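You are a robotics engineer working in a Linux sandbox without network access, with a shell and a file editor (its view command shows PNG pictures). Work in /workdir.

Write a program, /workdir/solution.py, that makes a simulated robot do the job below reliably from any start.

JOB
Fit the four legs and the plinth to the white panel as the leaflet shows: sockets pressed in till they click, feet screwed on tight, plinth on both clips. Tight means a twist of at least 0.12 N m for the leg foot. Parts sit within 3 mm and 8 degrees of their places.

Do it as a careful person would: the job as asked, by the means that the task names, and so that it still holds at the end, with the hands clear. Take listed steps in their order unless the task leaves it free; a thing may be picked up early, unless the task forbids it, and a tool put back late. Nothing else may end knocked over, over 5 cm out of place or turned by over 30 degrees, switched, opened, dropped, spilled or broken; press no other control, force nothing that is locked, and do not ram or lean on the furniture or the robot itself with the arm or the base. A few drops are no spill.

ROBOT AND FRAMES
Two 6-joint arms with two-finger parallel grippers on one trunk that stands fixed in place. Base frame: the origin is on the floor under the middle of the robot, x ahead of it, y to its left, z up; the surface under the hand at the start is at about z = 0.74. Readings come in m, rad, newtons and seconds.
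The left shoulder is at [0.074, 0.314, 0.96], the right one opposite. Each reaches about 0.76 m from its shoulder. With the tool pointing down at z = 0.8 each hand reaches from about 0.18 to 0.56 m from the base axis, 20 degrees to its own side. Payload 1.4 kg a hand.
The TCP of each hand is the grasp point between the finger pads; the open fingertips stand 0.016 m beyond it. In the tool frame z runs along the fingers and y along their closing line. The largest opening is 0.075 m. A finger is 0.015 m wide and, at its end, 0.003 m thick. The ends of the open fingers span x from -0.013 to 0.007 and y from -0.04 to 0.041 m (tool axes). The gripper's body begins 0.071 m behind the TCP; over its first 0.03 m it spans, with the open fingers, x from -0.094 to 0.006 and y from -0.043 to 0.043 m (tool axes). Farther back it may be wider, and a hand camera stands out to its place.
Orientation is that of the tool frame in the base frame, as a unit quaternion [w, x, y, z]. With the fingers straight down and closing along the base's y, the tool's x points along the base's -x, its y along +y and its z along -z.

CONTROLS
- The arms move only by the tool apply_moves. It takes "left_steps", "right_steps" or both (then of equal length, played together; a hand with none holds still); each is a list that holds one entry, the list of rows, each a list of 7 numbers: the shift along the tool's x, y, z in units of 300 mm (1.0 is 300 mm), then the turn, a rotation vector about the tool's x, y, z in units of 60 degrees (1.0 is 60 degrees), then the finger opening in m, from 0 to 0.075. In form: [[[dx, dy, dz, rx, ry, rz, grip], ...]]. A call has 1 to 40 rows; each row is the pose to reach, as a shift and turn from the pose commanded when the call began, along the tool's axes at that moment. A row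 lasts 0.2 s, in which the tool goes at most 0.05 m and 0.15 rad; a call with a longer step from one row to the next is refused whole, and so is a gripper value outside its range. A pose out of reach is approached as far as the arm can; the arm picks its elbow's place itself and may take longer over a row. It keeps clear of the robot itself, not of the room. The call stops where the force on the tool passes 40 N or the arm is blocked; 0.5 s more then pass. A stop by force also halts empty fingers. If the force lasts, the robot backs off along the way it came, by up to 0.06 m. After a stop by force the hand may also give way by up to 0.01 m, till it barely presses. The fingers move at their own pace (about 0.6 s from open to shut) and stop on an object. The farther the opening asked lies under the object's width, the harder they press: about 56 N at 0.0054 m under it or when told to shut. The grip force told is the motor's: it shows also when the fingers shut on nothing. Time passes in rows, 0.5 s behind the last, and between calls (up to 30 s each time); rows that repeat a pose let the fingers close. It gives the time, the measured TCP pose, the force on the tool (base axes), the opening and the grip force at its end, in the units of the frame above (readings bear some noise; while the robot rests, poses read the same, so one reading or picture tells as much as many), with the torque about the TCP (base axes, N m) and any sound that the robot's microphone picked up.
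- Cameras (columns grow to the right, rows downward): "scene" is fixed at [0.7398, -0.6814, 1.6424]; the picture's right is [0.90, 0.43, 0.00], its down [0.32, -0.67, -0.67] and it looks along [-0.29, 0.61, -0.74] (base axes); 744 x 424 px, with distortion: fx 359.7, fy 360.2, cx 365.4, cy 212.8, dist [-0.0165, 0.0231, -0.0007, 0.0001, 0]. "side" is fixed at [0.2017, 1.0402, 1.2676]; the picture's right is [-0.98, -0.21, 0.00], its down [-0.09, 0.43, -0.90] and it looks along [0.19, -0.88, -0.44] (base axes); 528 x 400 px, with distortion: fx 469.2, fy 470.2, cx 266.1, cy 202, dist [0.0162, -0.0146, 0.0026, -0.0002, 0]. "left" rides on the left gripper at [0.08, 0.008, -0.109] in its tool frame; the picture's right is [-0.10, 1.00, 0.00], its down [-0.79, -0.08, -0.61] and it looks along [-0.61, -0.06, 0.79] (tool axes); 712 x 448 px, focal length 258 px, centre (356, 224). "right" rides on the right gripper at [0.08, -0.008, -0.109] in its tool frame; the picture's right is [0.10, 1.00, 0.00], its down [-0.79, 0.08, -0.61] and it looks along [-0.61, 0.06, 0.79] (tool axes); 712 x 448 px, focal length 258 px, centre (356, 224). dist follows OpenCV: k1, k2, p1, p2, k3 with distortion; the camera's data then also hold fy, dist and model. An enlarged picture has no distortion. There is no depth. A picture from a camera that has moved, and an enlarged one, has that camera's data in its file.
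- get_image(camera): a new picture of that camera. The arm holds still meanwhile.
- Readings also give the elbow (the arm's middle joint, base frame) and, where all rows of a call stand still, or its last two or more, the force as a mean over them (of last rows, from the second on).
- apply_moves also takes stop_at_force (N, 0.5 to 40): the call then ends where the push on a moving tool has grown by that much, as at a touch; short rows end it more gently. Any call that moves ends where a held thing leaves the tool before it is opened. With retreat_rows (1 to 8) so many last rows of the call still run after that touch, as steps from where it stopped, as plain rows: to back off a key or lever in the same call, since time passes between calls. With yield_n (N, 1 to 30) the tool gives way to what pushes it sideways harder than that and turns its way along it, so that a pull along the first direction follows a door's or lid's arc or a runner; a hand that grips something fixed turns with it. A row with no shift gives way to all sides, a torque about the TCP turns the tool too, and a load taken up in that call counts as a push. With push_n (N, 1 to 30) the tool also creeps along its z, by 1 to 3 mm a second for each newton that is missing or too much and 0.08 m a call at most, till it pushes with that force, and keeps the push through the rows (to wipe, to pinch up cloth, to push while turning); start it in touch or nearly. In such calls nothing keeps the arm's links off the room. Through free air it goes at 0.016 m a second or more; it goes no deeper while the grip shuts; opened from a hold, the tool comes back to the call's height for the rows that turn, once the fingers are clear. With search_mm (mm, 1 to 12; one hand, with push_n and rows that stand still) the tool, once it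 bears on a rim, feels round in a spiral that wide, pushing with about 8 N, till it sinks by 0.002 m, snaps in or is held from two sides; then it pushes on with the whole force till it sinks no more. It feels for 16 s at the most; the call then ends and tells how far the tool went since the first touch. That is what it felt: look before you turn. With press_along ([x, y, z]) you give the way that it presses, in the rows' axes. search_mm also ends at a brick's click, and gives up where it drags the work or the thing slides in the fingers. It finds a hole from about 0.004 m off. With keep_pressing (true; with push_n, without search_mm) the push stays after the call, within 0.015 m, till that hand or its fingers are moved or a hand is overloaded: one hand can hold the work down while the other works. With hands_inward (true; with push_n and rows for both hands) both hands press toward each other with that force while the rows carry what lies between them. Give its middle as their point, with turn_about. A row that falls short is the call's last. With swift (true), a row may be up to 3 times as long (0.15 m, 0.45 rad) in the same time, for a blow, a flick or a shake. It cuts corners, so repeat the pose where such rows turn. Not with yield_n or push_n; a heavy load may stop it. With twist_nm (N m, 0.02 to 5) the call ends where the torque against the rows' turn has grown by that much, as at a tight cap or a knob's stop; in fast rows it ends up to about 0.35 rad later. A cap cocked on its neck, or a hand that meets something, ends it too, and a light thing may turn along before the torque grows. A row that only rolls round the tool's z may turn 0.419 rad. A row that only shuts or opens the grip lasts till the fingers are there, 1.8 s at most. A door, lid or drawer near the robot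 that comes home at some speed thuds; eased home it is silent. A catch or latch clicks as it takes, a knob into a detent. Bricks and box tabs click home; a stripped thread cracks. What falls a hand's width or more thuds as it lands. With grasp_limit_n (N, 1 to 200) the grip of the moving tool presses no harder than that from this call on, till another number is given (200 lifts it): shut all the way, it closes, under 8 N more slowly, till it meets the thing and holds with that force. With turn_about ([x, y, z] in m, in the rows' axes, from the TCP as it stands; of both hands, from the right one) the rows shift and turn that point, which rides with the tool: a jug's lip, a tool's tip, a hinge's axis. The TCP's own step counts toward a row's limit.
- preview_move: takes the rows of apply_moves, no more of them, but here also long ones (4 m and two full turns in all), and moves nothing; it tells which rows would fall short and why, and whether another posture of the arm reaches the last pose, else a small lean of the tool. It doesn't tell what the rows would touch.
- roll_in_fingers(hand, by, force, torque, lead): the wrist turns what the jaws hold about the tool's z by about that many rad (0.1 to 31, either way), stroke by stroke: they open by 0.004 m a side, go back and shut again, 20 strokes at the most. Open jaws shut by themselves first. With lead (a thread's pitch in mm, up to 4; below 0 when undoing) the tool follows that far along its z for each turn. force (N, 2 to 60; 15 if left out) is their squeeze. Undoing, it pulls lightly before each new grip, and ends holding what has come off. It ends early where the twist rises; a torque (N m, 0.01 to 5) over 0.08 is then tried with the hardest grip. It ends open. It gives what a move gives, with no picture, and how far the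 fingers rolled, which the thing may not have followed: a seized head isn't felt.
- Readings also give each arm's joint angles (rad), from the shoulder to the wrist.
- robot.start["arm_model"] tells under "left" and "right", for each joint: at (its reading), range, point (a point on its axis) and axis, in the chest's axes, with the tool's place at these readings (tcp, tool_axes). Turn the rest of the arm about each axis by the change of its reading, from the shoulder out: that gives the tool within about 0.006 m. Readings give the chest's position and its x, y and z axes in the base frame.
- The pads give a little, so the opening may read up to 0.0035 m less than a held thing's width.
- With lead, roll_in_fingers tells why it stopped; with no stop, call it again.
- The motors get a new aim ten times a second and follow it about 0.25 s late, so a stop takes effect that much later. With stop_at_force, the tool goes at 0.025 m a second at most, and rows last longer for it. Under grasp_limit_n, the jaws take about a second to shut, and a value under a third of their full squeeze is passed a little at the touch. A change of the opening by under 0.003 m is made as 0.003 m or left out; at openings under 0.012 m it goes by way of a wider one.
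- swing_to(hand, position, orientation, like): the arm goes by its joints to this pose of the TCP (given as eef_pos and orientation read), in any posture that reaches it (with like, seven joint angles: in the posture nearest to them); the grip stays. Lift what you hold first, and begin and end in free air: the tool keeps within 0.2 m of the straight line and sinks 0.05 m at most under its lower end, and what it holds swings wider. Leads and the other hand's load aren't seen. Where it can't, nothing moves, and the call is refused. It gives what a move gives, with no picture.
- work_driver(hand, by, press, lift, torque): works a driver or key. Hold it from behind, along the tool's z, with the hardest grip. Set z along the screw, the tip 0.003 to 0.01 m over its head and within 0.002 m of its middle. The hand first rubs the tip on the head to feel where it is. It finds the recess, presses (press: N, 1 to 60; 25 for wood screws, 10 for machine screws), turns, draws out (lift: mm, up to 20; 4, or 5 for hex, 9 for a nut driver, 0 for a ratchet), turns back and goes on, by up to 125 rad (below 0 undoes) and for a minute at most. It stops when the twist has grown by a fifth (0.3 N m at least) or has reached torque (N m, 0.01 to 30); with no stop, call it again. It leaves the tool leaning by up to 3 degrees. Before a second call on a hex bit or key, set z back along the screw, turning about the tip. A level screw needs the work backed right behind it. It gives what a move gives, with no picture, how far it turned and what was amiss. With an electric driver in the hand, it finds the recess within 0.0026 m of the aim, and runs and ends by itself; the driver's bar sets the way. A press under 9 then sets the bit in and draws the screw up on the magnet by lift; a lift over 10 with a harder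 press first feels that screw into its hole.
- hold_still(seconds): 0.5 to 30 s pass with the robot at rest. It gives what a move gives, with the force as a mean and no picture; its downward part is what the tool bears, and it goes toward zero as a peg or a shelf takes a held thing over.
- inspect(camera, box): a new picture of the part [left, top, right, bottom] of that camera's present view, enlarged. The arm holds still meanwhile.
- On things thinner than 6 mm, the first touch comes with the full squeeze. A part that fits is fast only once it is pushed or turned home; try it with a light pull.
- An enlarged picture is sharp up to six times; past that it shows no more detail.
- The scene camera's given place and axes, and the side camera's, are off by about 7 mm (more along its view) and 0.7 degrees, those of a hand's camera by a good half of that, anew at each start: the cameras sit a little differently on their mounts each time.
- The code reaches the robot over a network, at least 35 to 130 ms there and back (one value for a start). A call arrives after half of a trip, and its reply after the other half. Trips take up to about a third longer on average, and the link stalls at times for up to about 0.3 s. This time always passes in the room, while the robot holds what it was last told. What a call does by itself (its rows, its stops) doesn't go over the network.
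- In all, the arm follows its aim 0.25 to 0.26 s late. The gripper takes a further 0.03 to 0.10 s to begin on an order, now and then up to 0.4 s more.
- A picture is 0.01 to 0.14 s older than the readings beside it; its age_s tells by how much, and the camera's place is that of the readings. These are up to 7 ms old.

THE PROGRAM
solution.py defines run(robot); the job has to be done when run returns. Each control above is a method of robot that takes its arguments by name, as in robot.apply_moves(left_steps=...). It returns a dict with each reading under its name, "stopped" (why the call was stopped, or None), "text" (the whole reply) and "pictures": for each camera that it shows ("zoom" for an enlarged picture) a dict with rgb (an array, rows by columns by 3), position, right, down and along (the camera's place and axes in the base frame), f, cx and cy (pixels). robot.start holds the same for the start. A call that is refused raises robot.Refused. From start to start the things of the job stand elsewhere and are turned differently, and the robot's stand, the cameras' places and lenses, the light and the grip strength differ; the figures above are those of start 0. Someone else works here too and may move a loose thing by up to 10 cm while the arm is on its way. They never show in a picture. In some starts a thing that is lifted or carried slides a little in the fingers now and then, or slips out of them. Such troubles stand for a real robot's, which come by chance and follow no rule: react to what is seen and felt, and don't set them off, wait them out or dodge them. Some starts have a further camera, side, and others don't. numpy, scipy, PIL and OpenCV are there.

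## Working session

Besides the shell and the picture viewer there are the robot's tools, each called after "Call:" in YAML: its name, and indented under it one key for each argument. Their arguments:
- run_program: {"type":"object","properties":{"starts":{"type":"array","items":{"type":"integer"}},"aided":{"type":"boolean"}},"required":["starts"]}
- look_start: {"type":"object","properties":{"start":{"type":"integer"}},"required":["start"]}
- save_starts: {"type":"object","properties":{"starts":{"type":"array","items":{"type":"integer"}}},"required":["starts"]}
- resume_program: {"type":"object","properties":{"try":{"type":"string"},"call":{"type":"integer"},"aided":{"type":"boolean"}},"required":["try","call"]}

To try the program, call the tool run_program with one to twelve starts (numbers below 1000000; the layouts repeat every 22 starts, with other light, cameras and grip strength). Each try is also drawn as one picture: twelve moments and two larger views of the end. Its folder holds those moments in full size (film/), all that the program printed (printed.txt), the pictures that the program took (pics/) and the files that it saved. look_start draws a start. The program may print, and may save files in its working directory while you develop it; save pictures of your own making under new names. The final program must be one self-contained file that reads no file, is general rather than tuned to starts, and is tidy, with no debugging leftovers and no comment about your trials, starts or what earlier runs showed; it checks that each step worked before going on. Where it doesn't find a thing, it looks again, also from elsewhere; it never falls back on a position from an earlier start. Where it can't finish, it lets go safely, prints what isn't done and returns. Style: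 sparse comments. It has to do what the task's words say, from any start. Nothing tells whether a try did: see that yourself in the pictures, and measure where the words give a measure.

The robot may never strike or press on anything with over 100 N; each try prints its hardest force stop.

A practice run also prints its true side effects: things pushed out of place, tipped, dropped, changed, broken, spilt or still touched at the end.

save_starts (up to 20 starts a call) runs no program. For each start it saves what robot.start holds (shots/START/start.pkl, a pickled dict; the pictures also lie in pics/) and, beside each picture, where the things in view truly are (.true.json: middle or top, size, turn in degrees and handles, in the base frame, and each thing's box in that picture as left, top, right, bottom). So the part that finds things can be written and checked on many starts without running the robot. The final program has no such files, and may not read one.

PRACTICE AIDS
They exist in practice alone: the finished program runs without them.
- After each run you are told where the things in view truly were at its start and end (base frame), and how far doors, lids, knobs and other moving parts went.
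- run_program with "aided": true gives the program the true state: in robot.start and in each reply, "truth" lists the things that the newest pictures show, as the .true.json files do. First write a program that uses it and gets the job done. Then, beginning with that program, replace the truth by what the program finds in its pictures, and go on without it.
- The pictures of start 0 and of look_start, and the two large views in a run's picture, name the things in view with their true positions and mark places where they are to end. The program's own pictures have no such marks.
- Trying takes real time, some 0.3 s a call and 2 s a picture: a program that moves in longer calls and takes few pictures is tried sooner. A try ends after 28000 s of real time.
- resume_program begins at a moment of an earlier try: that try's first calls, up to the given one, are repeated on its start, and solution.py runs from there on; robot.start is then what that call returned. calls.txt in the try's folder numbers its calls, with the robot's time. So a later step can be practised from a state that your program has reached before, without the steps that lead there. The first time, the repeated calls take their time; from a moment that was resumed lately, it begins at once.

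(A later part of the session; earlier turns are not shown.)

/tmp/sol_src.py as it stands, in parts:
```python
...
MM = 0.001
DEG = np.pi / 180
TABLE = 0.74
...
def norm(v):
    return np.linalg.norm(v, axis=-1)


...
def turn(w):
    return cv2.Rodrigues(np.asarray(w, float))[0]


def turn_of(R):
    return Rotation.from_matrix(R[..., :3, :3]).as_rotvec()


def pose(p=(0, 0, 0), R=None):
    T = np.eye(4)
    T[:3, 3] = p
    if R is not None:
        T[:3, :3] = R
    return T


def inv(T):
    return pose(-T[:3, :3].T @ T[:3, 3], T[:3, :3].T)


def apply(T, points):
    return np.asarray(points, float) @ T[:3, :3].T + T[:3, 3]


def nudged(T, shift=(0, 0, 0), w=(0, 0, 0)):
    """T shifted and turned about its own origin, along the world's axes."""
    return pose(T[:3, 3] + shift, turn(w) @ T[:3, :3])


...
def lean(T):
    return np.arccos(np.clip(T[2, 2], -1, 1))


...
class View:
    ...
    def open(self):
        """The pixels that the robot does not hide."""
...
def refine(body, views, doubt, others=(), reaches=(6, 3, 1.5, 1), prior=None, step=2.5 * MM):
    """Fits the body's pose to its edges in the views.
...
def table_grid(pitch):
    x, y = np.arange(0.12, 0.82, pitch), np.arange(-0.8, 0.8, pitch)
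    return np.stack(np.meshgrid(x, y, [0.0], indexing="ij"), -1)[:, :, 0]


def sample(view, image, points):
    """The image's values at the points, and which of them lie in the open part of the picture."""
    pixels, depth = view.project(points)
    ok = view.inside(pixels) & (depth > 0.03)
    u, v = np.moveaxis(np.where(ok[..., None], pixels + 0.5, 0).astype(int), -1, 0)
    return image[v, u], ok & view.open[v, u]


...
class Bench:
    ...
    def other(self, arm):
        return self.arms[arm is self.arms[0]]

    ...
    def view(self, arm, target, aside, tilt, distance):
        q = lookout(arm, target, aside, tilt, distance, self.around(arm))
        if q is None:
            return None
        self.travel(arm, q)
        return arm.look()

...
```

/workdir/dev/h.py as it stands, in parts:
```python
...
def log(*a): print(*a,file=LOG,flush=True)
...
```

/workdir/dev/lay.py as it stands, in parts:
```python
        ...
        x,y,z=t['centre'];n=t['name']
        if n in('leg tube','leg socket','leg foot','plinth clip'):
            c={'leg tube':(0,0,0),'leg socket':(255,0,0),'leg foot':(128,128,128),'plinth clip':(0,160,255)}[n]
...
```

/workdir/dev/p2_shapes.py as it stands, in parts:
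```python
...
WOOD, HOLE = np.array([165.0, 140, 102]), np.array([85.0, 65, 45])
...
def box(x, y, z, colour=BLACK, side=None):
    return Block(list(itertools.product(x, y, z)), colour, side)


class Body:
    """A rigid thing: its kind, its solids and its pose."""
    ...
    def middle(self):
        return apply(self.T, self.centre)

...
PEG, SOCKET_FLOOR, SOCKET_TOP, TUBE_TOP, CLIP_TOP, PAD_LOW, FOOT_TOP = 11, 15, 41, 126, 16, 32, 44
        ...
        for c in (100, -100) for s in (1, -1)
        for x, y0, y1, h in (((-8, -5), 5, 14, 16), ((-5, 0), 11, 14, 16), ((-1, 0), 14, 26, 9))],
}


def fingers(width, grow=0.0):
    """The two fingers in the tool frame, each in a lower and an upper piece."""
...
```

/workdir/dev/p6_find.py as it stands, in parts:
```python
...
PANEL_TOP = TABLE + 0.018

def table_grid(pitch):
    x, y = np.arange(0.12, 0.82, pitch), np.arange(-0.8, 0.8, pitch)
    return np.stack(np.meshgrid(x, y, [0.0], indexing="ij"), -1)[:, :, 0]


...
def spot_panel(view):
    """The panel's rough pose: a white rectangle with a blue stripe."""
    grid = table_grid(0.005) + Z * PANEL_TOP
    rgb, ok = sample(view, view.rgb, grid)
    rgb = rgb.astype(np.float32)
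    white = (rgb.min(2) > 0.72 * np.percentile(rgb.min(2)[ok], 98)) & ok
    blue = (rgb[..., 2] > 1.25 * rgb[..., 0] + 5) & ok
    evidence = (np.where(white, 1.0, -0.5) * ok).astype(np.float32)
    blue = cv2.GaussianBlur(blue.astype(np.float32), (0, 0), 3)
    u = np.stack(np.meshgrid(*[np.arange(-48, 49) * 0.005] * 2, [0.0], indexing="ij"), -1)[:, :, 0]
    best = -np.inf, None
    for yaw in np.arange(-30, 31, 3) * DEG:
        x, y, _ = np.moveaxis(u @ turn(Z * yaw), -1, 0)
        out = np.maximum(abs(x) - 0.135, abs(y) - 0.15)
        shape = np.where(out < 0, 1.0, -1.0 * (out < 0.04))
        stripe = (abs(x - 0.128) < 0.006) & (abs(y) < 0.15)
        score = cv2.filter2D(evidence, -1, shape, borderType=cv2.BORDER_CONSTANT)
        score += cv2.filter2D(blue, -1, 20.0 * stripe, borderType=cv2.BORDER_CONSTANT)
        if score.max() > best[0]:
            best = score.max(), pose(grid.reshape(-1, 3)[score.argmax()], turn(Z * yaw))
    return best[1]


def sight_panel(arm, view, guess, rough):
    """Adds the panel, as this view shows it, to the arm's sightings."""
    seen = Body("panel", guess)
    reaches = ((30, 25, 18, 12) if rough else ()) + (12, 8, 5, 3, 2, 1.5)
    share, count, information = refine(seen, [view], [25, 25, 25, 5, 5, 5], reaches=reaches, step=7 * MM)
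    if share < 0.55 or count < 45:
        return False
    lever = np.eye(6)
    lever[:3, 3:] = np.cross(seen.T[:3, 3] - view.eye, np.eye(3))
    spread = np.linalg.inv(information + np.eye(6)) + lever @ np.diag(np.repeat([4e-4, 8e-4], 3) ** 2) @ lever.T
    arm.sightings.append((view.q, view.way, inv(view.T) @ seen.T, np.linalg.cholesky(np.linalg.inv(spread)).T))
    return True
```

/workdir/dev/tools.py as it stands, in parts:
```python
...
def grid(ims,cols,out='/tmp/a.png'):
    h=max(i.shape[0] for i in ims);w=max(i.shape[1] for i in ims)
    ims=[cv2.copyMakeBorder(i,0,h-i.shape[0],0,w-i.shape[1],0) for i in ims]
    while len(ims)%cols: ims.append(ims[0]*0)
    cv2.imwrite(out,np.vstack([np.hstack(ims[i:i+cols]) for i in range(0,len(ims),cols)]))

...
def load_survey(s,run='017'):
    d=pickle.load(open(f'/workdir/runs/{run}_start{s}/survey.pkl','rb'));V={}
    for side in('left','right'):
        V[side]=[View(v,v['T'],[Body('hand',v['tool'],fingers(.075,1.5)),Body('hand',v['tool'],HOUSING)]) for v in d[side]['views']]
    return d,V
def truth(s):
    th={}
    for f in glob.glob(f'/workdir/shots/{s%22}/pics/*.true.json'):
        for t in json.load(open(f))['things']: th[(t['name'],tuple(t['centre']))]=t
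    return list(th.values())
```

View /tmp/a.png

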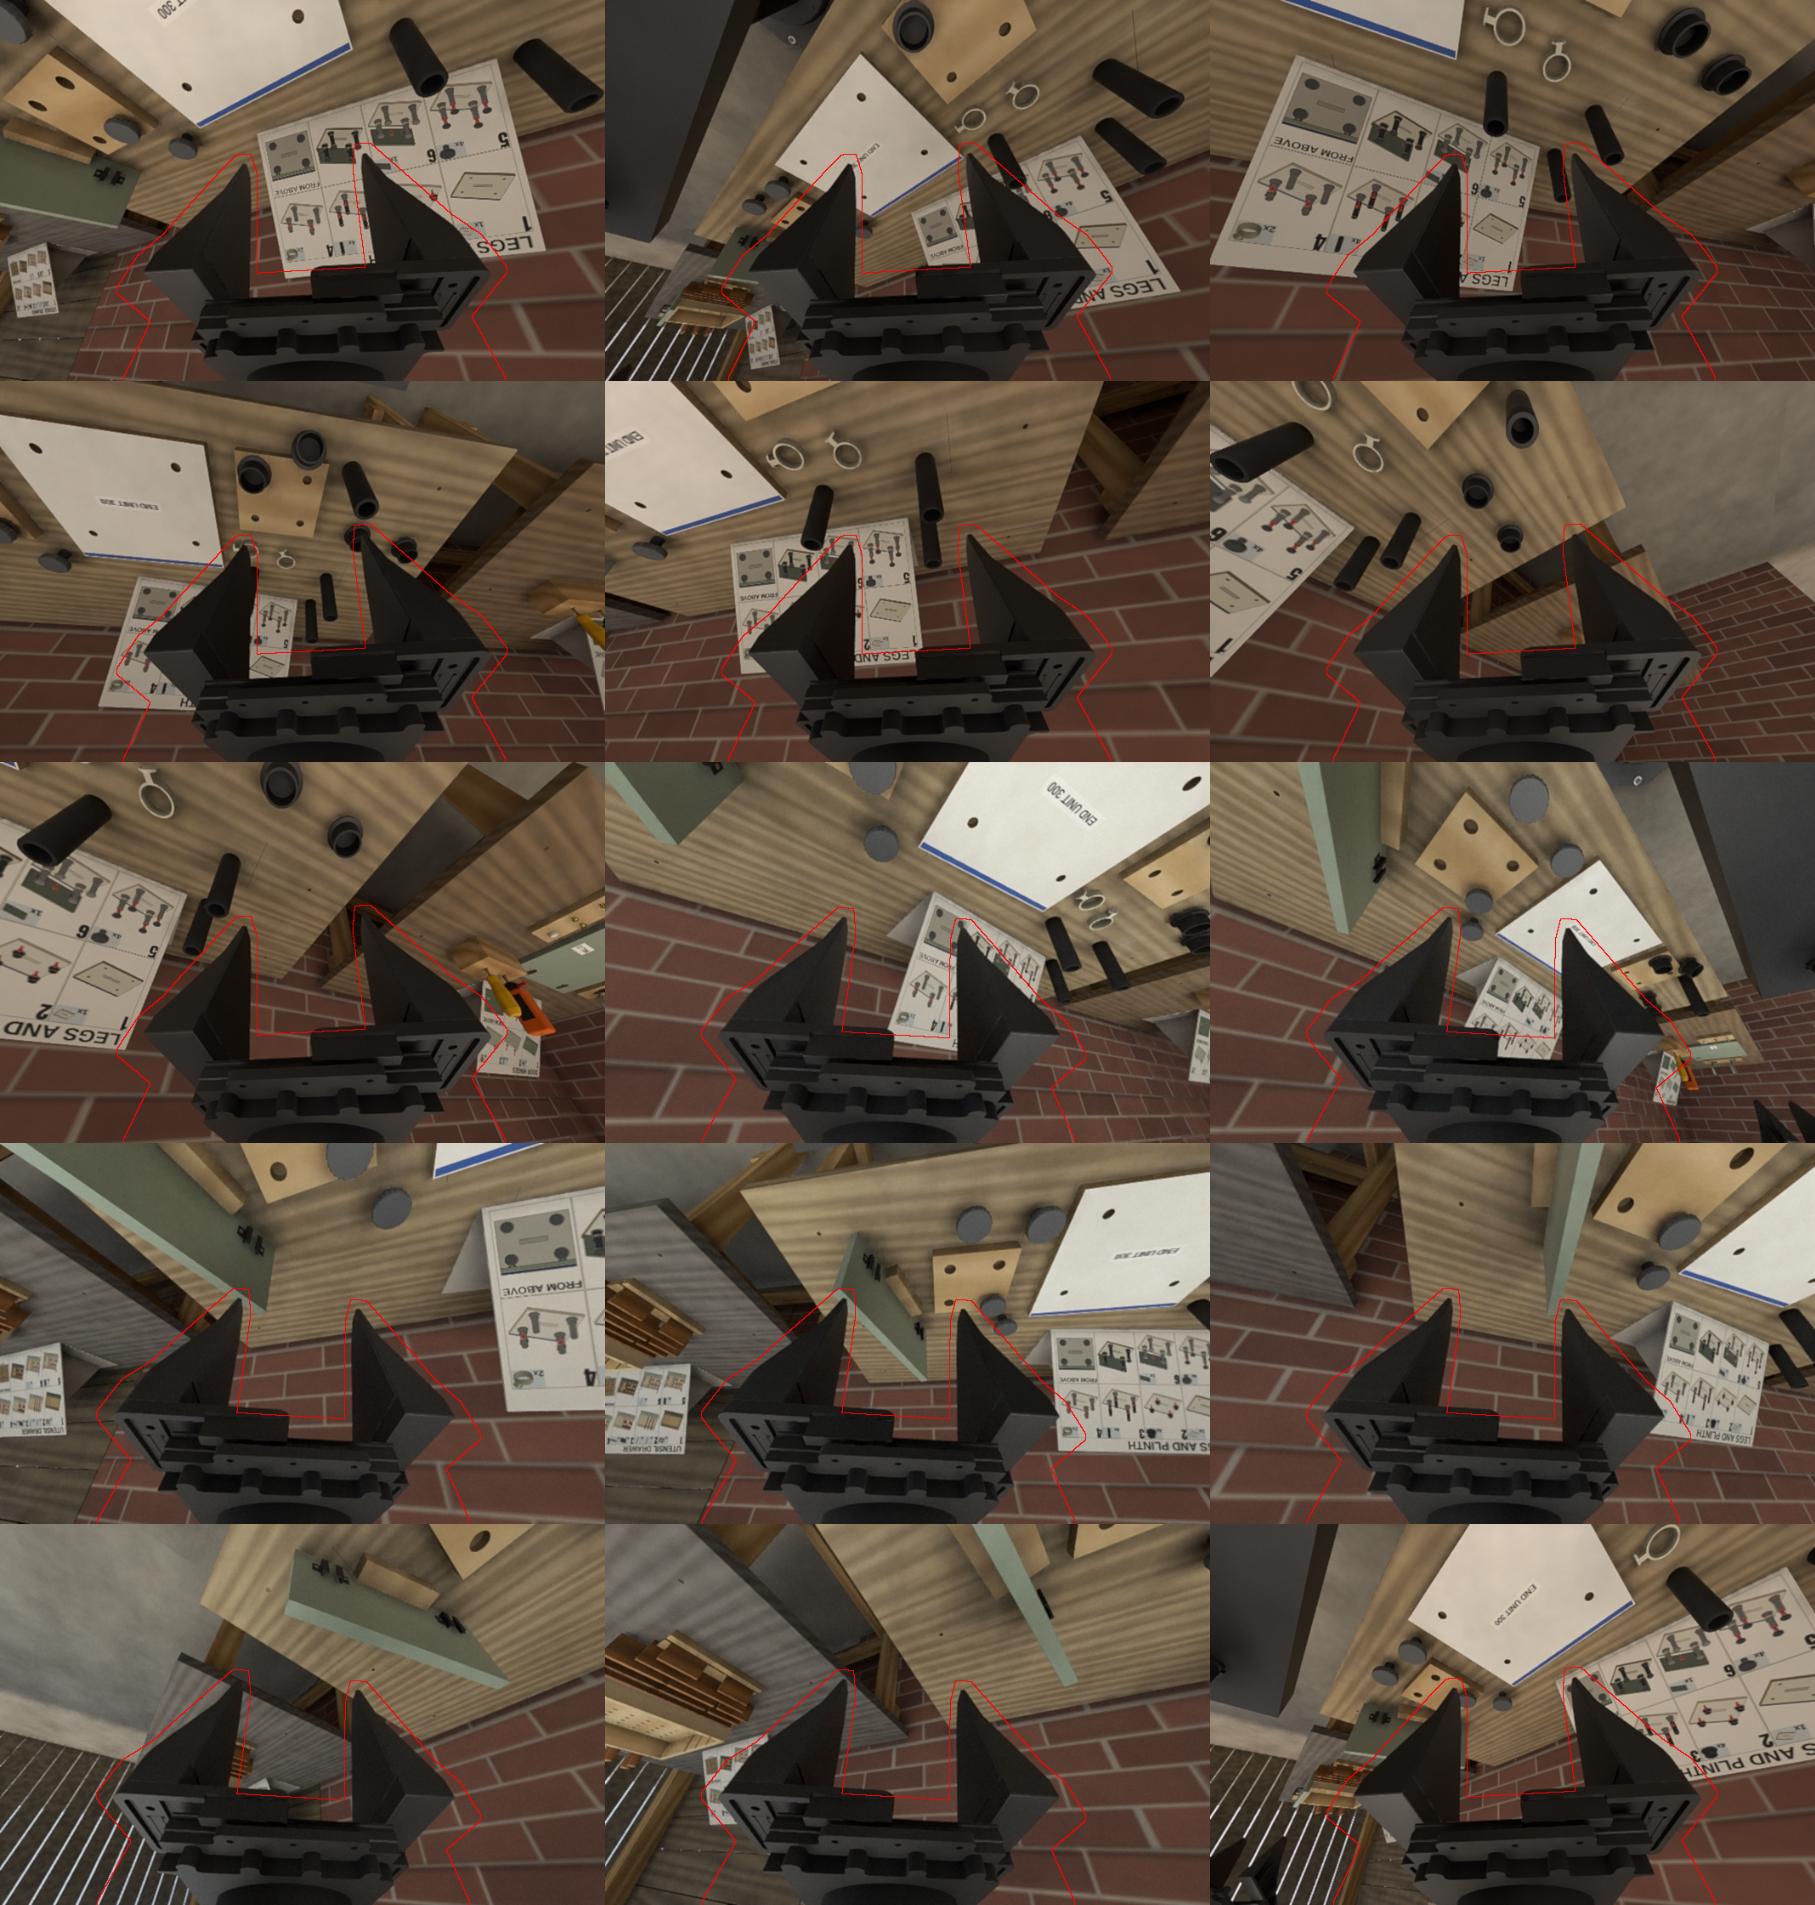

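```bash
cd /workdir/dev && cat > x10.py <<'E'
from tools import *
import warnings;warnings.simplefilter('ignore')
def tones(view):
    g=table_grid(.02);g=g[(g[...,0]>.25)&(g[...,0]<.68)&(abs(g[...,1])<.6)]+Z*TABLE
    L=np.log(view.rgb.astype(np.float32)+8);v,ok=sample(view,L,g);v=v[ok]
    v=v[(v[:,0]-v[:,2]>.25)]
    return L-np.median(v,0)
rows=[]
for s in [0,8,13,14]:
    d,V=load_survey(s);vs=V['left']+V['right'];g=table_grid(.003)+Z*(TABLE+.016)
    A=[]
    for v in vs:
        t,ok=sample(v,tones(v),g);ok&=norm(g-v.eye)<.62;A.append(np.where(ok[...,None],t,np.nan))
    A=np.array(A);n=np.isfinite(A[...,0]).sum(0);M=np.nan_to_num(np.nanmedian(A,0))
    f=lambda a,k:np.repeat(np.clip(128+a*k,0,255).astype('uint8')[::-1,::-1,None],3,2)
    rows+=[np.clip(np.exp(M)*[135,115,85],0,255).astype('uint8')[::-1,::-1,::-1],f(M[...,2]-M[...,0],250),f(n-8,16)]
    print(s,d['panel'][:3,3])
grid([np.ascontiguousarray(r) for r in rows],3)
E
python3 x10.py
```

```text
0 [0.453  0.0508 0.758 ]
8 [ 0.4507 -0.0493  0.758 ]
13 [0.3885 0.0484 0.758 ]
14 [ 0.4015 -0.0465  0.758 ]
```

View /tmp/a.png

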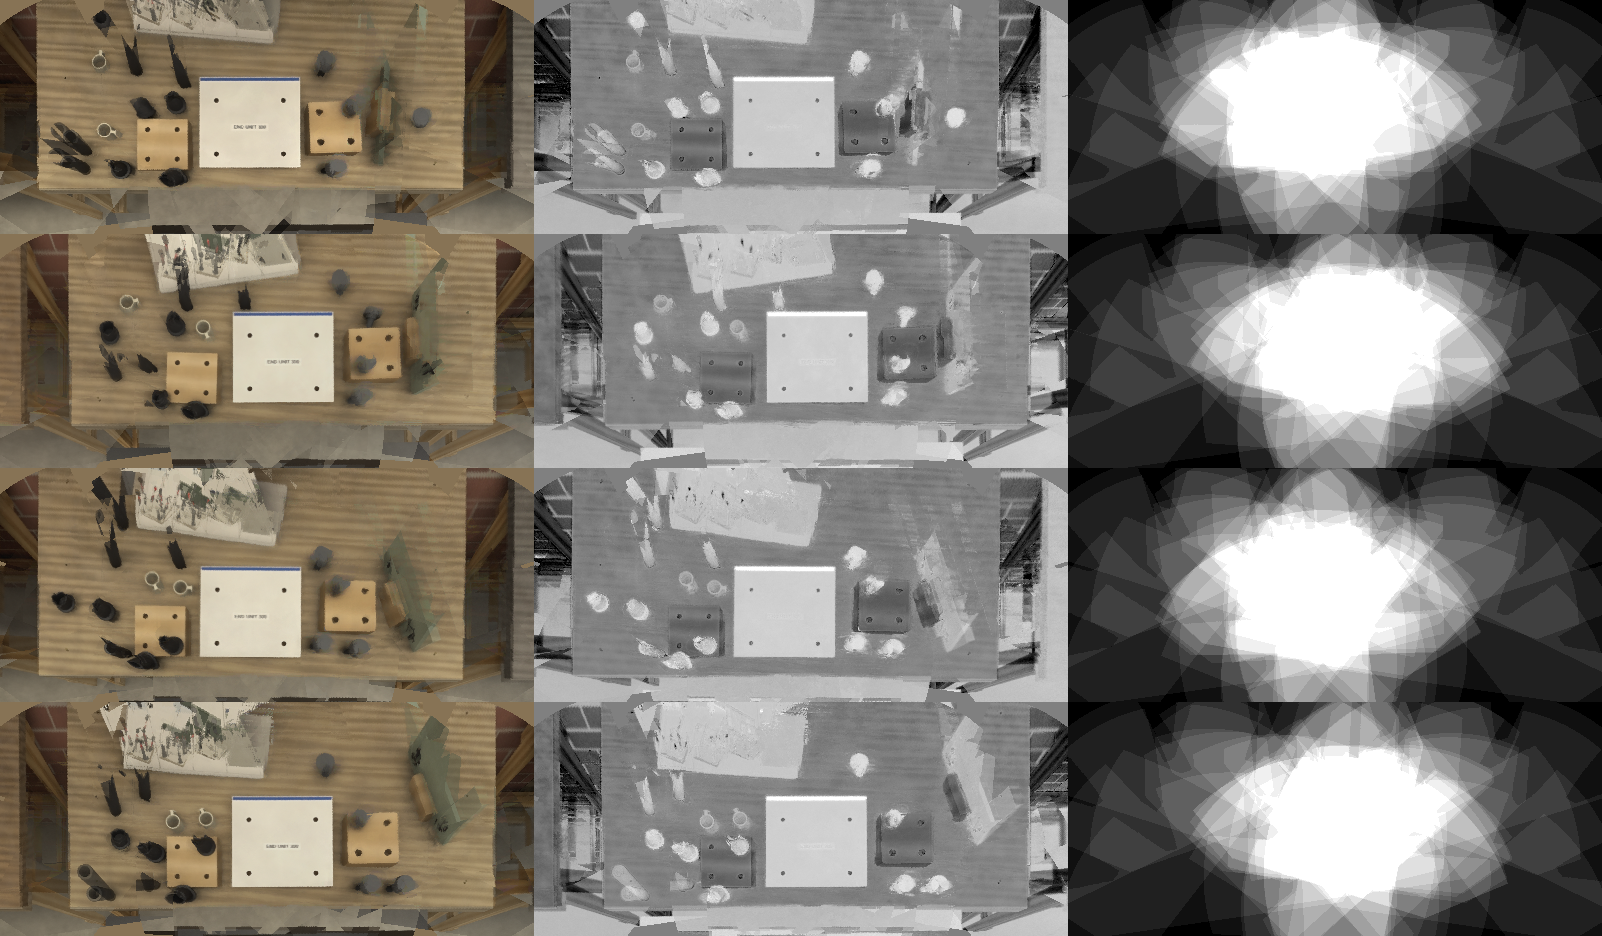

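```bash
cd /workdir/dev && python3 - <<'E'
s=open('p2_shapes.py').read()
s=s.replace('''for x, y0, y1, h in (((-8, -5), 5, 14, 16), ((-5, 0), 11, 14, 16), ((-1, 0), 14, 26, 9))],
}''','''for x, y0, y1, h in (((-8, -5), 5, 14, 16), ((-5, 0), 11, 14, 16), ((-1, 0), 14, 26, 9))],
    "block": [box((-77, 77), (-77, 77), (0, 18), WOOD)],
    "high block": [box((-77, 77), (-77, 77), (0, 24), WOOD)],
    "rest": [box((-31, 47), (-62, 62), (-8, 28), WOOD)],
}''')
open('p2_shapes.py','w').write(s)
s=open('p6_find.py').read()
s=s.replace('''def table_grid(pitch):
    x, y = np.arange(0.12, 0.82, pitch), np.arange(-0.8, 0.8, pitch)
    return np.stack(np.meshgrid(x, y, [0.0], indexing="ij"), -1)[:, :, 0]
''','''def square_grid(x, y):
    return np.stack(np.meshgrid(x, y, [0.0], indexing="ij"), -1)[:, :, 0]


def table_grid(pitch):
    return square_grid(np.arange(0.13, 0.82, pitch), np.arange(-0.78, 0.78, pitch))


def best_match(grid, layers, shapes, half, yaws):
    """Scores and yaws of the best match at each grid point; shapes(x, y) gives one kernel for each layer."""
    pitch = grid[1, 0, 0] - grid[0, 0, 0]
    u = square_grid(*[np.arange(-int(half / pitch), int(half / pitch) + 1) * pitch] * 2)
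    scores = np.array([sum(cv2.filter2D(layer.astype(np.float32), -1, kernel * 1.0, borderType=cv2.BORDER_CONSTANT)
                           for layer, kernel in zip(layers, shapes(*np.moveaxis(u @ turn(Z * yaw), -1, 0)[:2])))
                       for yaw in yaws])
    return scores.max(0), np.asarray(yaws)[scores.argmax(0)]


def peaks(score, least, apart, most):
    tops = np.argwhere((score == ndimage.maximum_filter(score, 2 * apart + 1)) & (score > least))
    return sorted(map(tuple, tops), key=lambda at: -score[at])[:most]


def share(mask):
    return mask / mask.sum()
''')
a=s.index("    evidence = (np.where(white");b=s.index("def sight_panel")
s=s[:a]+'''
    def shapes(x, y):
        out = np.maximum(abs(x) - 0.135, abs(y) - 0.15)
        return np.where(out < 0, 1, -1 * (out < 0.04)), 20 * ((abs(x - 0.128) < 0.006) & (abs(y) < 0.15))

    layers = np.where(white, 1.0, -0.5) * ok, cv2.GaussianBlur(blue * 1.0, (0, 0), 3)
    score, yaw = best_match(grid, layers, shapes, 0.24, np.arange(-30, 31, 3) * DEG)
    at = np.unravel_index(score.argmax(), score.shape)
    return pose(grid[at], turn(Z * yaw[at]))


'''+s[b:]
s=s.replace("share, count, information = refine(seen","found, count, information = refine(seen").replace("if share < 0.55","if found < 0.55")
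s+='''

def tones(view):
    """The picture's colours against those of the bare table: lightness, greyness and greenness."""
    logs = np.log(view.rgb + np.float32(8))
    grid = table_grid(0.015)
    table, ok = sample(view, logs, grid[(grid[..., 0] > 0.26) & (abs(grid[..., 1]) < 0.6)] + Z * TABLE)
    wood = table[ok & (table[:, 0] - table[:, 2] > 0.27) & (table[:, 0] - table[:, 1] < 0.33)]
    r, g, b = np.moveaxis(logs - (np.median(wood, 0) if len(wood) > 20 else np.log(WOOD * 0.8)), -1, 0)
    return g, b - r, np.minimum(g - r - 0.1, 2 * g - r - b)


class Survey:
    """What a set of views shows on the table."""

    def __init__(self, views):
        self.views, self.layers = views, []
        for view in views:
            light, grey, green = tones(view)
            green = (green > 0.03) & (light > -1.2)
            dark = ((light < -1.0) | (grey > 0.28) & (light < 0.05)) & ~green
            self.layers.append(np.stack([light, grey, dark, green], -1).astype(np.float16))

    def gather(self, points):
        """Each view's lightness, greyness, dark and green at the points, and where the view counts."""
        values, oks = zip(*(sample(view, layers, points) for view, layers in zip(self.views, self.layers)))
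        near = [norm(points - view.eye) < 0.62 for view in self.views]
        return np.moveaxis(np.array(values, np.float32), -1, 0), np.array(oks) & near

    def surface(self, points):
        """Mean lightness and greyness at the points, from the views in which no part hides them."""
        (light, grey, dark, green), ok = self.gather(points)
        bare = ok * (1 - dark) * (1 - green)
        return [(layer * bare).sum(0) / (bare.sum(0) + 0.3) for layer in (light, grey)]

    def fitted(self, body, others, doubt, reaches=(8, 6, 4, 2.5, 1.5)):
        """Fits the body to the views that show it best; gives the share of its edges that were found."""
        probe = apply(body.T, body.points[::max(1, len(body.points) // 24)])
        worth = np.array([sample(view, view.open, probe)[1].mean() ** 3 / norm(body.middle - view.eye)
                          for view in self.views])
        views = [self.views[i] for i in np.argsort(-worth)[:5] if worth[i] > 0.5]
        near = [other for other in others if norm(other.middle - body.middle) < 0.2 + other.radius]
        found, count, _ = refine(body, views, doubt, near, reaches, step=4 * MM)
        return found if count > 30 and len(views) > 1 else 0.0

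    def blocks(self):
        grid = table_grid(0.004)
        light, grey = self.surface(grid + Z * (TABLE + 0.02))

        def shapes(x, y):
            out = np.maximum(abs(x), abs(y)) - 0.075
            return [share(out < 0) - share((out > 0) & (out < 0.016))]

        warm = np.clip(0.5 * light - grey, 0, 0.25) * (grey < 0.1)
        score, yaw = best_match(grid, [warm], shapes, 0.13, np.arange(-45, 45, 3) * DEG)
        return [Body("high block" if grid[at][1] < 0 else "block", pose(grid[at] + Z * TABLE, turn(Z * yaw[at])))
                for at in peaks(score, 0.08, 35, 2)]

    def plinth(self, others):
        grid = table_grid(0.004)
        green = []
        for height in (0.07, 0.145):
            (*_, seen), ok = self.gather(grid + Z * (TABLE + height))
            green.append((seen * ok).sum(0) / (ok.sum(0) + 0.5))

        def shapes(x, y):
            out = np.maximum(abs(x) - 0.008, abs(y) - 0.15)
            return [share(out < 0) - 0.5 * share((out > 0.004) & (out < 0.025))] * 2

        score, yaw = best_match(grid, np.array(green) ** 2, shapes, 0.18, np.arange(0, 180, 3) * DEG)
        fits = []
        for at, flip in itertools.product(peaks(score, 0.5, 30, 2), (0, np.pi)):
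            T = pose(grid[at] + Z * (TABLE + 0.008), turn(Z * (yaw[at] + flip))) @ pose(-8 * MM * X)
            body = Body("plinth", T)
            fits.append((self.fitted(body, others, [15, 15, 6, 2, 2, 5], (15, 12, 8, 5, 3, 1.5)), body))
        found, body = max(fits, key=lambda fit: fit[0], default=(0, None))
        return body if found > 0.3 else None

    def clips(self, others):
        grid, candidates = table_grid(0.002), []

        def shapes(x, y):
            r, tab = np.hypot(x, y), (x > 0.02) & (x < 0.035) & (abs(y) < np.where(x > 0.031, 0.009, 0.003))
            return [share((abs(r - 0.0195) < 0.002) | tab) - 0.5 * share(abs(r - 0.0265) < 0.002) * ~tab
                    - 0.5 * share(abs(r - 0.013) < 0.002)]

        for level in (TABLE, PANEL_TOP + 0.002):
            light, grey = self.surface(grid + Z * (level + CLIP_TOP * MM))
            pale = np.clip(light, -0.3, 0.6) + np.minimum(grey, 0.6 - grey)
            score, yaw = best_match(grid, [pale], shapes, 0.04, np.arange(0, 360, 10) * DEG)
            candidates += [(score[at], pose(grid[at] + Z * level, turn(Z * yaw[at])))
                           for at in peaks(score, 0.08, 12, 6)]
        fits = []
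        for _, T in sorted(candidates, key=lambda c: -c[0])[:8]:
            body = Body("clip", T)
            fits.append((self.fitted(body, others, [5, 5, 3, 3, 3, 12], (4, 3, 2, 1.5)), body))
        return fits

    def dark_parts(self, others):
        pitch = 0.006
        grid, hull = table_grid(pitch), []
        for z in np.arange(0.003, 0.165, pitch):
            (*_, dark, green), ok = self.gather(grid + Z * (TABLE + z))
            counted = (ok * (1 - green)).sum(0)
            hull.append(((dark * ok).sum(0) / np.maximum(counted, 2.5)) ** 3)
        hull, fits = np.pad(hull, ((0, 4), (16, 16), (16, 16))), []
        for kind in ("socket", "tube", "foot"):
            poses, scores = resting_poses(kind), []
            for T in poses:
                score = 0
                for points, sign in zip(inside_and_outside(kind), (1, -1)):
                    x, y, z = np.round(apply(T, points) / pitch - [-16, -16, 0.5]).astype(int).T
                    score = score + sign * np.mean([hull[k, i:i + len(grid), j:j + grid.shape[1]]
                                                    for i, j, k in zip(x, y, z) if k >= 0], 0)
                scores.append(score)
            scores = np.array(scores)
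            for at in peaks(scores.max(0), 0.33, 5, 14):
                for k in np.argsort(-scores[:, at[0], at[1]])[:3]:
                    body = Body(kind, nudged(poses[k], grid[at] + Z * TABLE))
                    fits.append((self.fitted(body, others, [8, 8, 5, 12, 12, 12]), body))
                    if fits[-1][0] > 0.75:
                        break
        return fits

    def parts(self, known):
        """The loose parts beside the known bodies, the best fitting first."""
        parts = []
        for found, body in sorted(self.dark_parts(known) + self.clips(known), key=lambda fit: -fit[0]):
            points = apply(body.T, inside_and_outside(body.kind)[0])
            if found > 0.4 and all((other.distance(points) < -2 * MM).mean() < 0.12 for other in known + parts):
                body.found = found
                parts.append(body)
        return parts


RESTING_LEANS = {"socket": (0, 14, 27, 103, 180), "tube": (0, 90), "foot": (0, 61, 90, 180), "clip": (0,)}


def resting(kind, tilt, heading):
    """The pose of a part that rests on the plane z = 0, with its middle over the origin."""
    body = Body(kind, pose(R=turn(Z * heading) @ turn(Y * tilt)))
    return nudged(body.T, -np.r_[body.middle[:2], apply(body.T, body.points)[:, 2].min()])


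@functools.cache
def resting_poses(kind):
    poses = []
    for tilt in RESTING_LEANS[kind]:
        levels = (0, 0.007, 0.018) if tilt == 0 else (0, 0.018) if tilt > 20 else (0,)
        for level, heading in itertools.product(levels, range(0, 360, 30 if tilt % 180 else 360)):
            poses.append(nudged(resting(kind, tilt * DEG, heading * DEG), Z * level))
    return poses


@functools.cache
def inside_and_outside(kind):
    body = Body(kind, pose())
    points = np.random.default_rng(0).uniform(body.points.min(0) - 0.014, body.points.max(0) + 0.014, (3000, 3))
    distance = body.distance(points)
    return points[distance < -MM][:60], points[(distance > 0.006) & (distance < 0.014)][:80]
'''
open('p6_find.py','w').write(s)
E
cat > x11.py <<'E'
from tools import *
import sys
NAME={'leg tube':'tube','leg socket':'socket','leg foot':'foot','plinth clip':'clip'}
for s in map(int,sys.argv[2:]):
    d,V=load_survey(s,sys.argv[1]);t=time.time();S=Survey(V['left']+V['right']);panel=Body('panel',d['panel'])
    bl=S.blocks();t1=time.time();pl=S.plinth([panel]);t2=time.time();parts=S.parts([panel]+([pl] if pl else []));t3=time.time()
    tr=truth(s);P=np.array([.41 if d['panel'][0,3]<.43 else .46,round(d['panel'][1,3]/.05)*.05,.758]);W=pose(P)@inv(d['panel'])
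    print('start',s,'t %.1f %.1f %.1f'%(t1-t,t2-t1,t3-t2),[(b.kind,(W@b.T)[:2,3].round(3).tolist()) for b in bl],[x['centre'][:2] for x in tr if 'block' in x['name']],'plinth',pl and ((W@pl.T@pose([.004,0,.0725]))[:3,3].round(3),round(np.degrees(turn_of(pl.T)[2]))),[(x['centre'],x['yaw']) for x in tr if 'board' in x['name']])
    used=set();out=[]
    for b in parts:
        m=apply(W,b.middle);c=[(norm(m-x['centre']),i) for i,x in enumerate(tr) if NAME.get(x['name'])==b.kind];e,i=min(c)
        if e<.02 and i not in used: used.add(i);out.append('%s%.2f%s%s'%(b.kind[0],b.found,((m-tr[i]['centre'])*1e3).round().astype(int).tolist(),'' if abs(np.degrees(lean(b.T))-tr[i]['tilt'])<4 else '!tilt%d/%d'%(np.degrees(lean(b.T)),tr[i]['tilt'])))
        else: out.append('FALSE %s %.2f %s t%d'%(b.kind,b.found,m.round(3),np.degrees(lean(b.T))))
    print('  ',' '.join(out).replace(', ',','));print('   MISSED',[(x['name'],x['centre'],x['tilt']) for i,x in enumerate(tr) if x['name'] in NAME and i not in used])
E
python3 x11.py 017 0 3 8 10 13 14 17 19
```

```text
start 0 t 0.9 1.4 14.3 [('block', [0.393, 0.307]), ('high block', [0.441, -0.201])] [[0.441, -0.199]] plinth (array([ 0.482, -0.346,  0.82 ]), -94) [([0.483, -0.346, 0.82], 176.0)]
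   f0.76[2,0,-3] s0.73[-1,1,0] t0.72[0,2,1] c0.71[0,1,-1] c0.69[2,0,-2] f0.66[0,1,0] f0.66[10,-6,3]!tilt47/0 t0.62[-1,2,1] t0.61[-1,0,2] s0.61[-1,0,2] t0.53[2,0,-1] s0.50[-1,0,2]
   MISSED [('leg socket', [0.294, 0.271, 0.761], 27), ('leg foot', [0.486, -0.242, 0.768], 0)]
start 3 t 0.7 1.3 14.2 [('high block', [0.466, -0.165]), ('block', [0.401, 0.366])] [] plinth (array([ 0.496, -0.311,  0.82 ]), -95) [([0.495, -0.309, 0.82], 175.0)]
   c0.79[-1,1,0] f0.74[3,0,-4] c0.74[1,1,-2] t0.73[0,1,0] t0.71[0,1,1] t0.70[0,0,0] t0.70[-1,2,1] s0.67[-1,0,0] s0.61[0,1,0] f0.60[0,0,2] s0.59[-1,0,1] f0.58[9,-3,8]!tilt68/0
   MISSED [('leg socket', [0.293, 0.571, 0.76], 0), ('leg foot', [0.337, -0.213, 0.762], 0)]
start 8 t 0.7 1.2 14.9 [('block', [0.4, 0.219]), ('high block', [0.467, -0.321])] [] plinth (array([ 0.502, -0.448,  0.82 ]), -89) [([0.502, -0.448, 0.82], -179.0)]
   c0.78[-1,-1,0] f0.75[1,1,-1] f0.75[0,0,-1] f0.72[0,0,-1] t0.71[1,2,-1] t0.70[0,1,0] t0.65[1,0,0] t0.64[1,0,0] c0.61[1,0,-2] f0.59[-1,0,-1] s0.57[-2,1,0] s0.55[0,0,0] s0.50[0,1,0]
   MISSED [('leg socket', [0.301, 0.207, 0.761], 27)]
start 10 t 0.7 1.4 14.6 [('high block', [0.467, -0.267]), ('block', [0.384, 0.268])] [[0.386, 0.269]] plinth (array([ 0.484, -0.457,  0.819]), 92) [([0.486, -0.448, 0.82], -177.0)]
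   c0.78[0,1,-2] f0.76[0,0,-1] f0.74[1,0,-3] c0.70[-1,2,-1] t0.67[0,1,0] t0.67[0,1,0] f0.65[0,1,0] t0.65[0,1,0] s0.64[1,0,0] s0.63[0,1,-1] f0.62[-1,-1,-3] t0.56[0,6,-3] s0.48[-2,2,0]
   MISSED [('leg socket', [0.302, 0.36, 0.76], 0)]
start 13 t 0.8 1.5 15.2 [('high block', [0.425, -0.242]), ('block', [0.354, 0.317])] [[0.35, 0.32]] plinth (array([ 0.441, -0.402,  0.819]), 108) [([0.439, -0.395, 0.82], -162.0)]
   f0.71[0,0,-2] f0.70[-1,1,-1] s0.66[1,1,-1] c0.65[1,-1,-1] s0.63[2,4,-2] f0.61[0,1,0] f0.60[0,1,0] t0.58[0,0,1] c0.57[1,0,2] t0.47[1,-1,1] s0.47[1,3,0] t0.46[3,1,-1] t0.45[1,1,3] FALSE foot 0.45 [0.266 0.365 0.761] t55
   MISSED [('leg socket', [0.258, 0.359, 0.761], 27)]
start 14 t 0.8 1.5 16.1 [('high block', [0.414, -0.32]), ('block', [0.351, 0.217])] [[0.415, -0.315]] plinth (array([ 0.546, -0.492,  0.82 ]), 110) [([0.543, -0.483, 0.82], -160.0)]
   f0.85[0,1,-1] f0.79[0,0,-2] f0.78[0,1,-1] f0.77[-1,1,0] c0.76[1,0,0] s0.72[0,0,0] s0.71[0,0,0] t0.67[0,0,3] s0.66[0,0,0] t0.64[0,0,3] c0.60[1,1,-1] s0.59[1,2,-1]
   MISSED [('leg tube', [0.282, 0.352, 0.803], 0), ('leg tube', [0.253, 0.472, 0.803], 0)]
start 17 t 0.8 1.4 14.9 [('high block', [0.508, -0.161]), ('block', [0.42, 0.357])] [[0.423, 0.357]] plinth (array([ 0.591, -0.339,  0.821]), 117) [([0.587, -0.332, 0.82], -155.0)]
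   f0.81[-1,1,0] s0.77[1,1,0] f0.76[0,0,0] s0.73[0,3,-1] t0.69[0,0,4] c0.66[1,0,4] t0.64[0,0,0] s0.63[3,2,-1] c0.62[0,1,4] s0.60[1,1,4] t0.58[0,0,7] t0.50[0,2,4] FALSE foot 0.46 [ 0.583 -0.656  0.76 ] t89
   MISSED [('leg foot', [0.457, -0.119, 0.768], 0), ('leg foot', [0.461, -0.206, 0.768], 0)]
start 19 t 0.8 1.6 15.6 [('block', [0.398, 0.171]), ('high block', [0.461, -0.358])] [] plinth (array([ 0.481, -0.503,  0.82 ]), 86) [([0.482, -0.495, 0.82], 175.0)]
   f0.79[1,-1,-1] c0.78[-1,-1,0] s0.72[0,0,1] c0.69[-1,0,1] f0.68[2,-2,-1] t0.66[0,-1,-1] t0.60[0,0,1] t0.56[-2,0,2] t0.49[-3,-1,2]
   MISSED [('leg socket', [0.295, 0.195, 0.76], 0), ('leg socket', [0.353, 0.402, 0.76], 0), ('leg socket', [0.678, 0.285, 0.76], 0), ('leg foot', [0.364, -0.641, 0.762], 0), ('leg foot', [0.504, -0.31, 0.768], 0)]
```

```bash
cd /workdir/dev && cat > x12.py <<'E'
from tools import *
rows=[]
for s in [0,14,17,19]:
    d,V=load_survey(s);S=Survey(V['left']+V['right']);g=table_grid(.004)
    for z in(.015,.037,.1):
        (l,gr,dark,green),ok=S.gather(g+Z*(TABLE+z));c=(ok*(1-green)).sum(0)
        h=((dark*ok).sum(0)/np.maximum(c,2.5))**3
        im=np.repeat((h*255).astype('uint8')[...,None],3,2);im[c<3]=(80,0,0)
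        rows.append(cv2.resize(im[::-1,::-1],None,fx=1.5,fy=1.5,interpolation=0))
    if s==19:
        for k in(18,26,28):
            v=S.views[k];im=v.rgb[:,:,::-1].copy();im[S.layers[k][...,2]>0,2]=200;im[S.layers[k][...,3]>0,1]=200;rows.append(cv2.resize(im,(585,368))[:260])
grid(rows,3)
E
python3 x12.py
```

```text
(no output)
```

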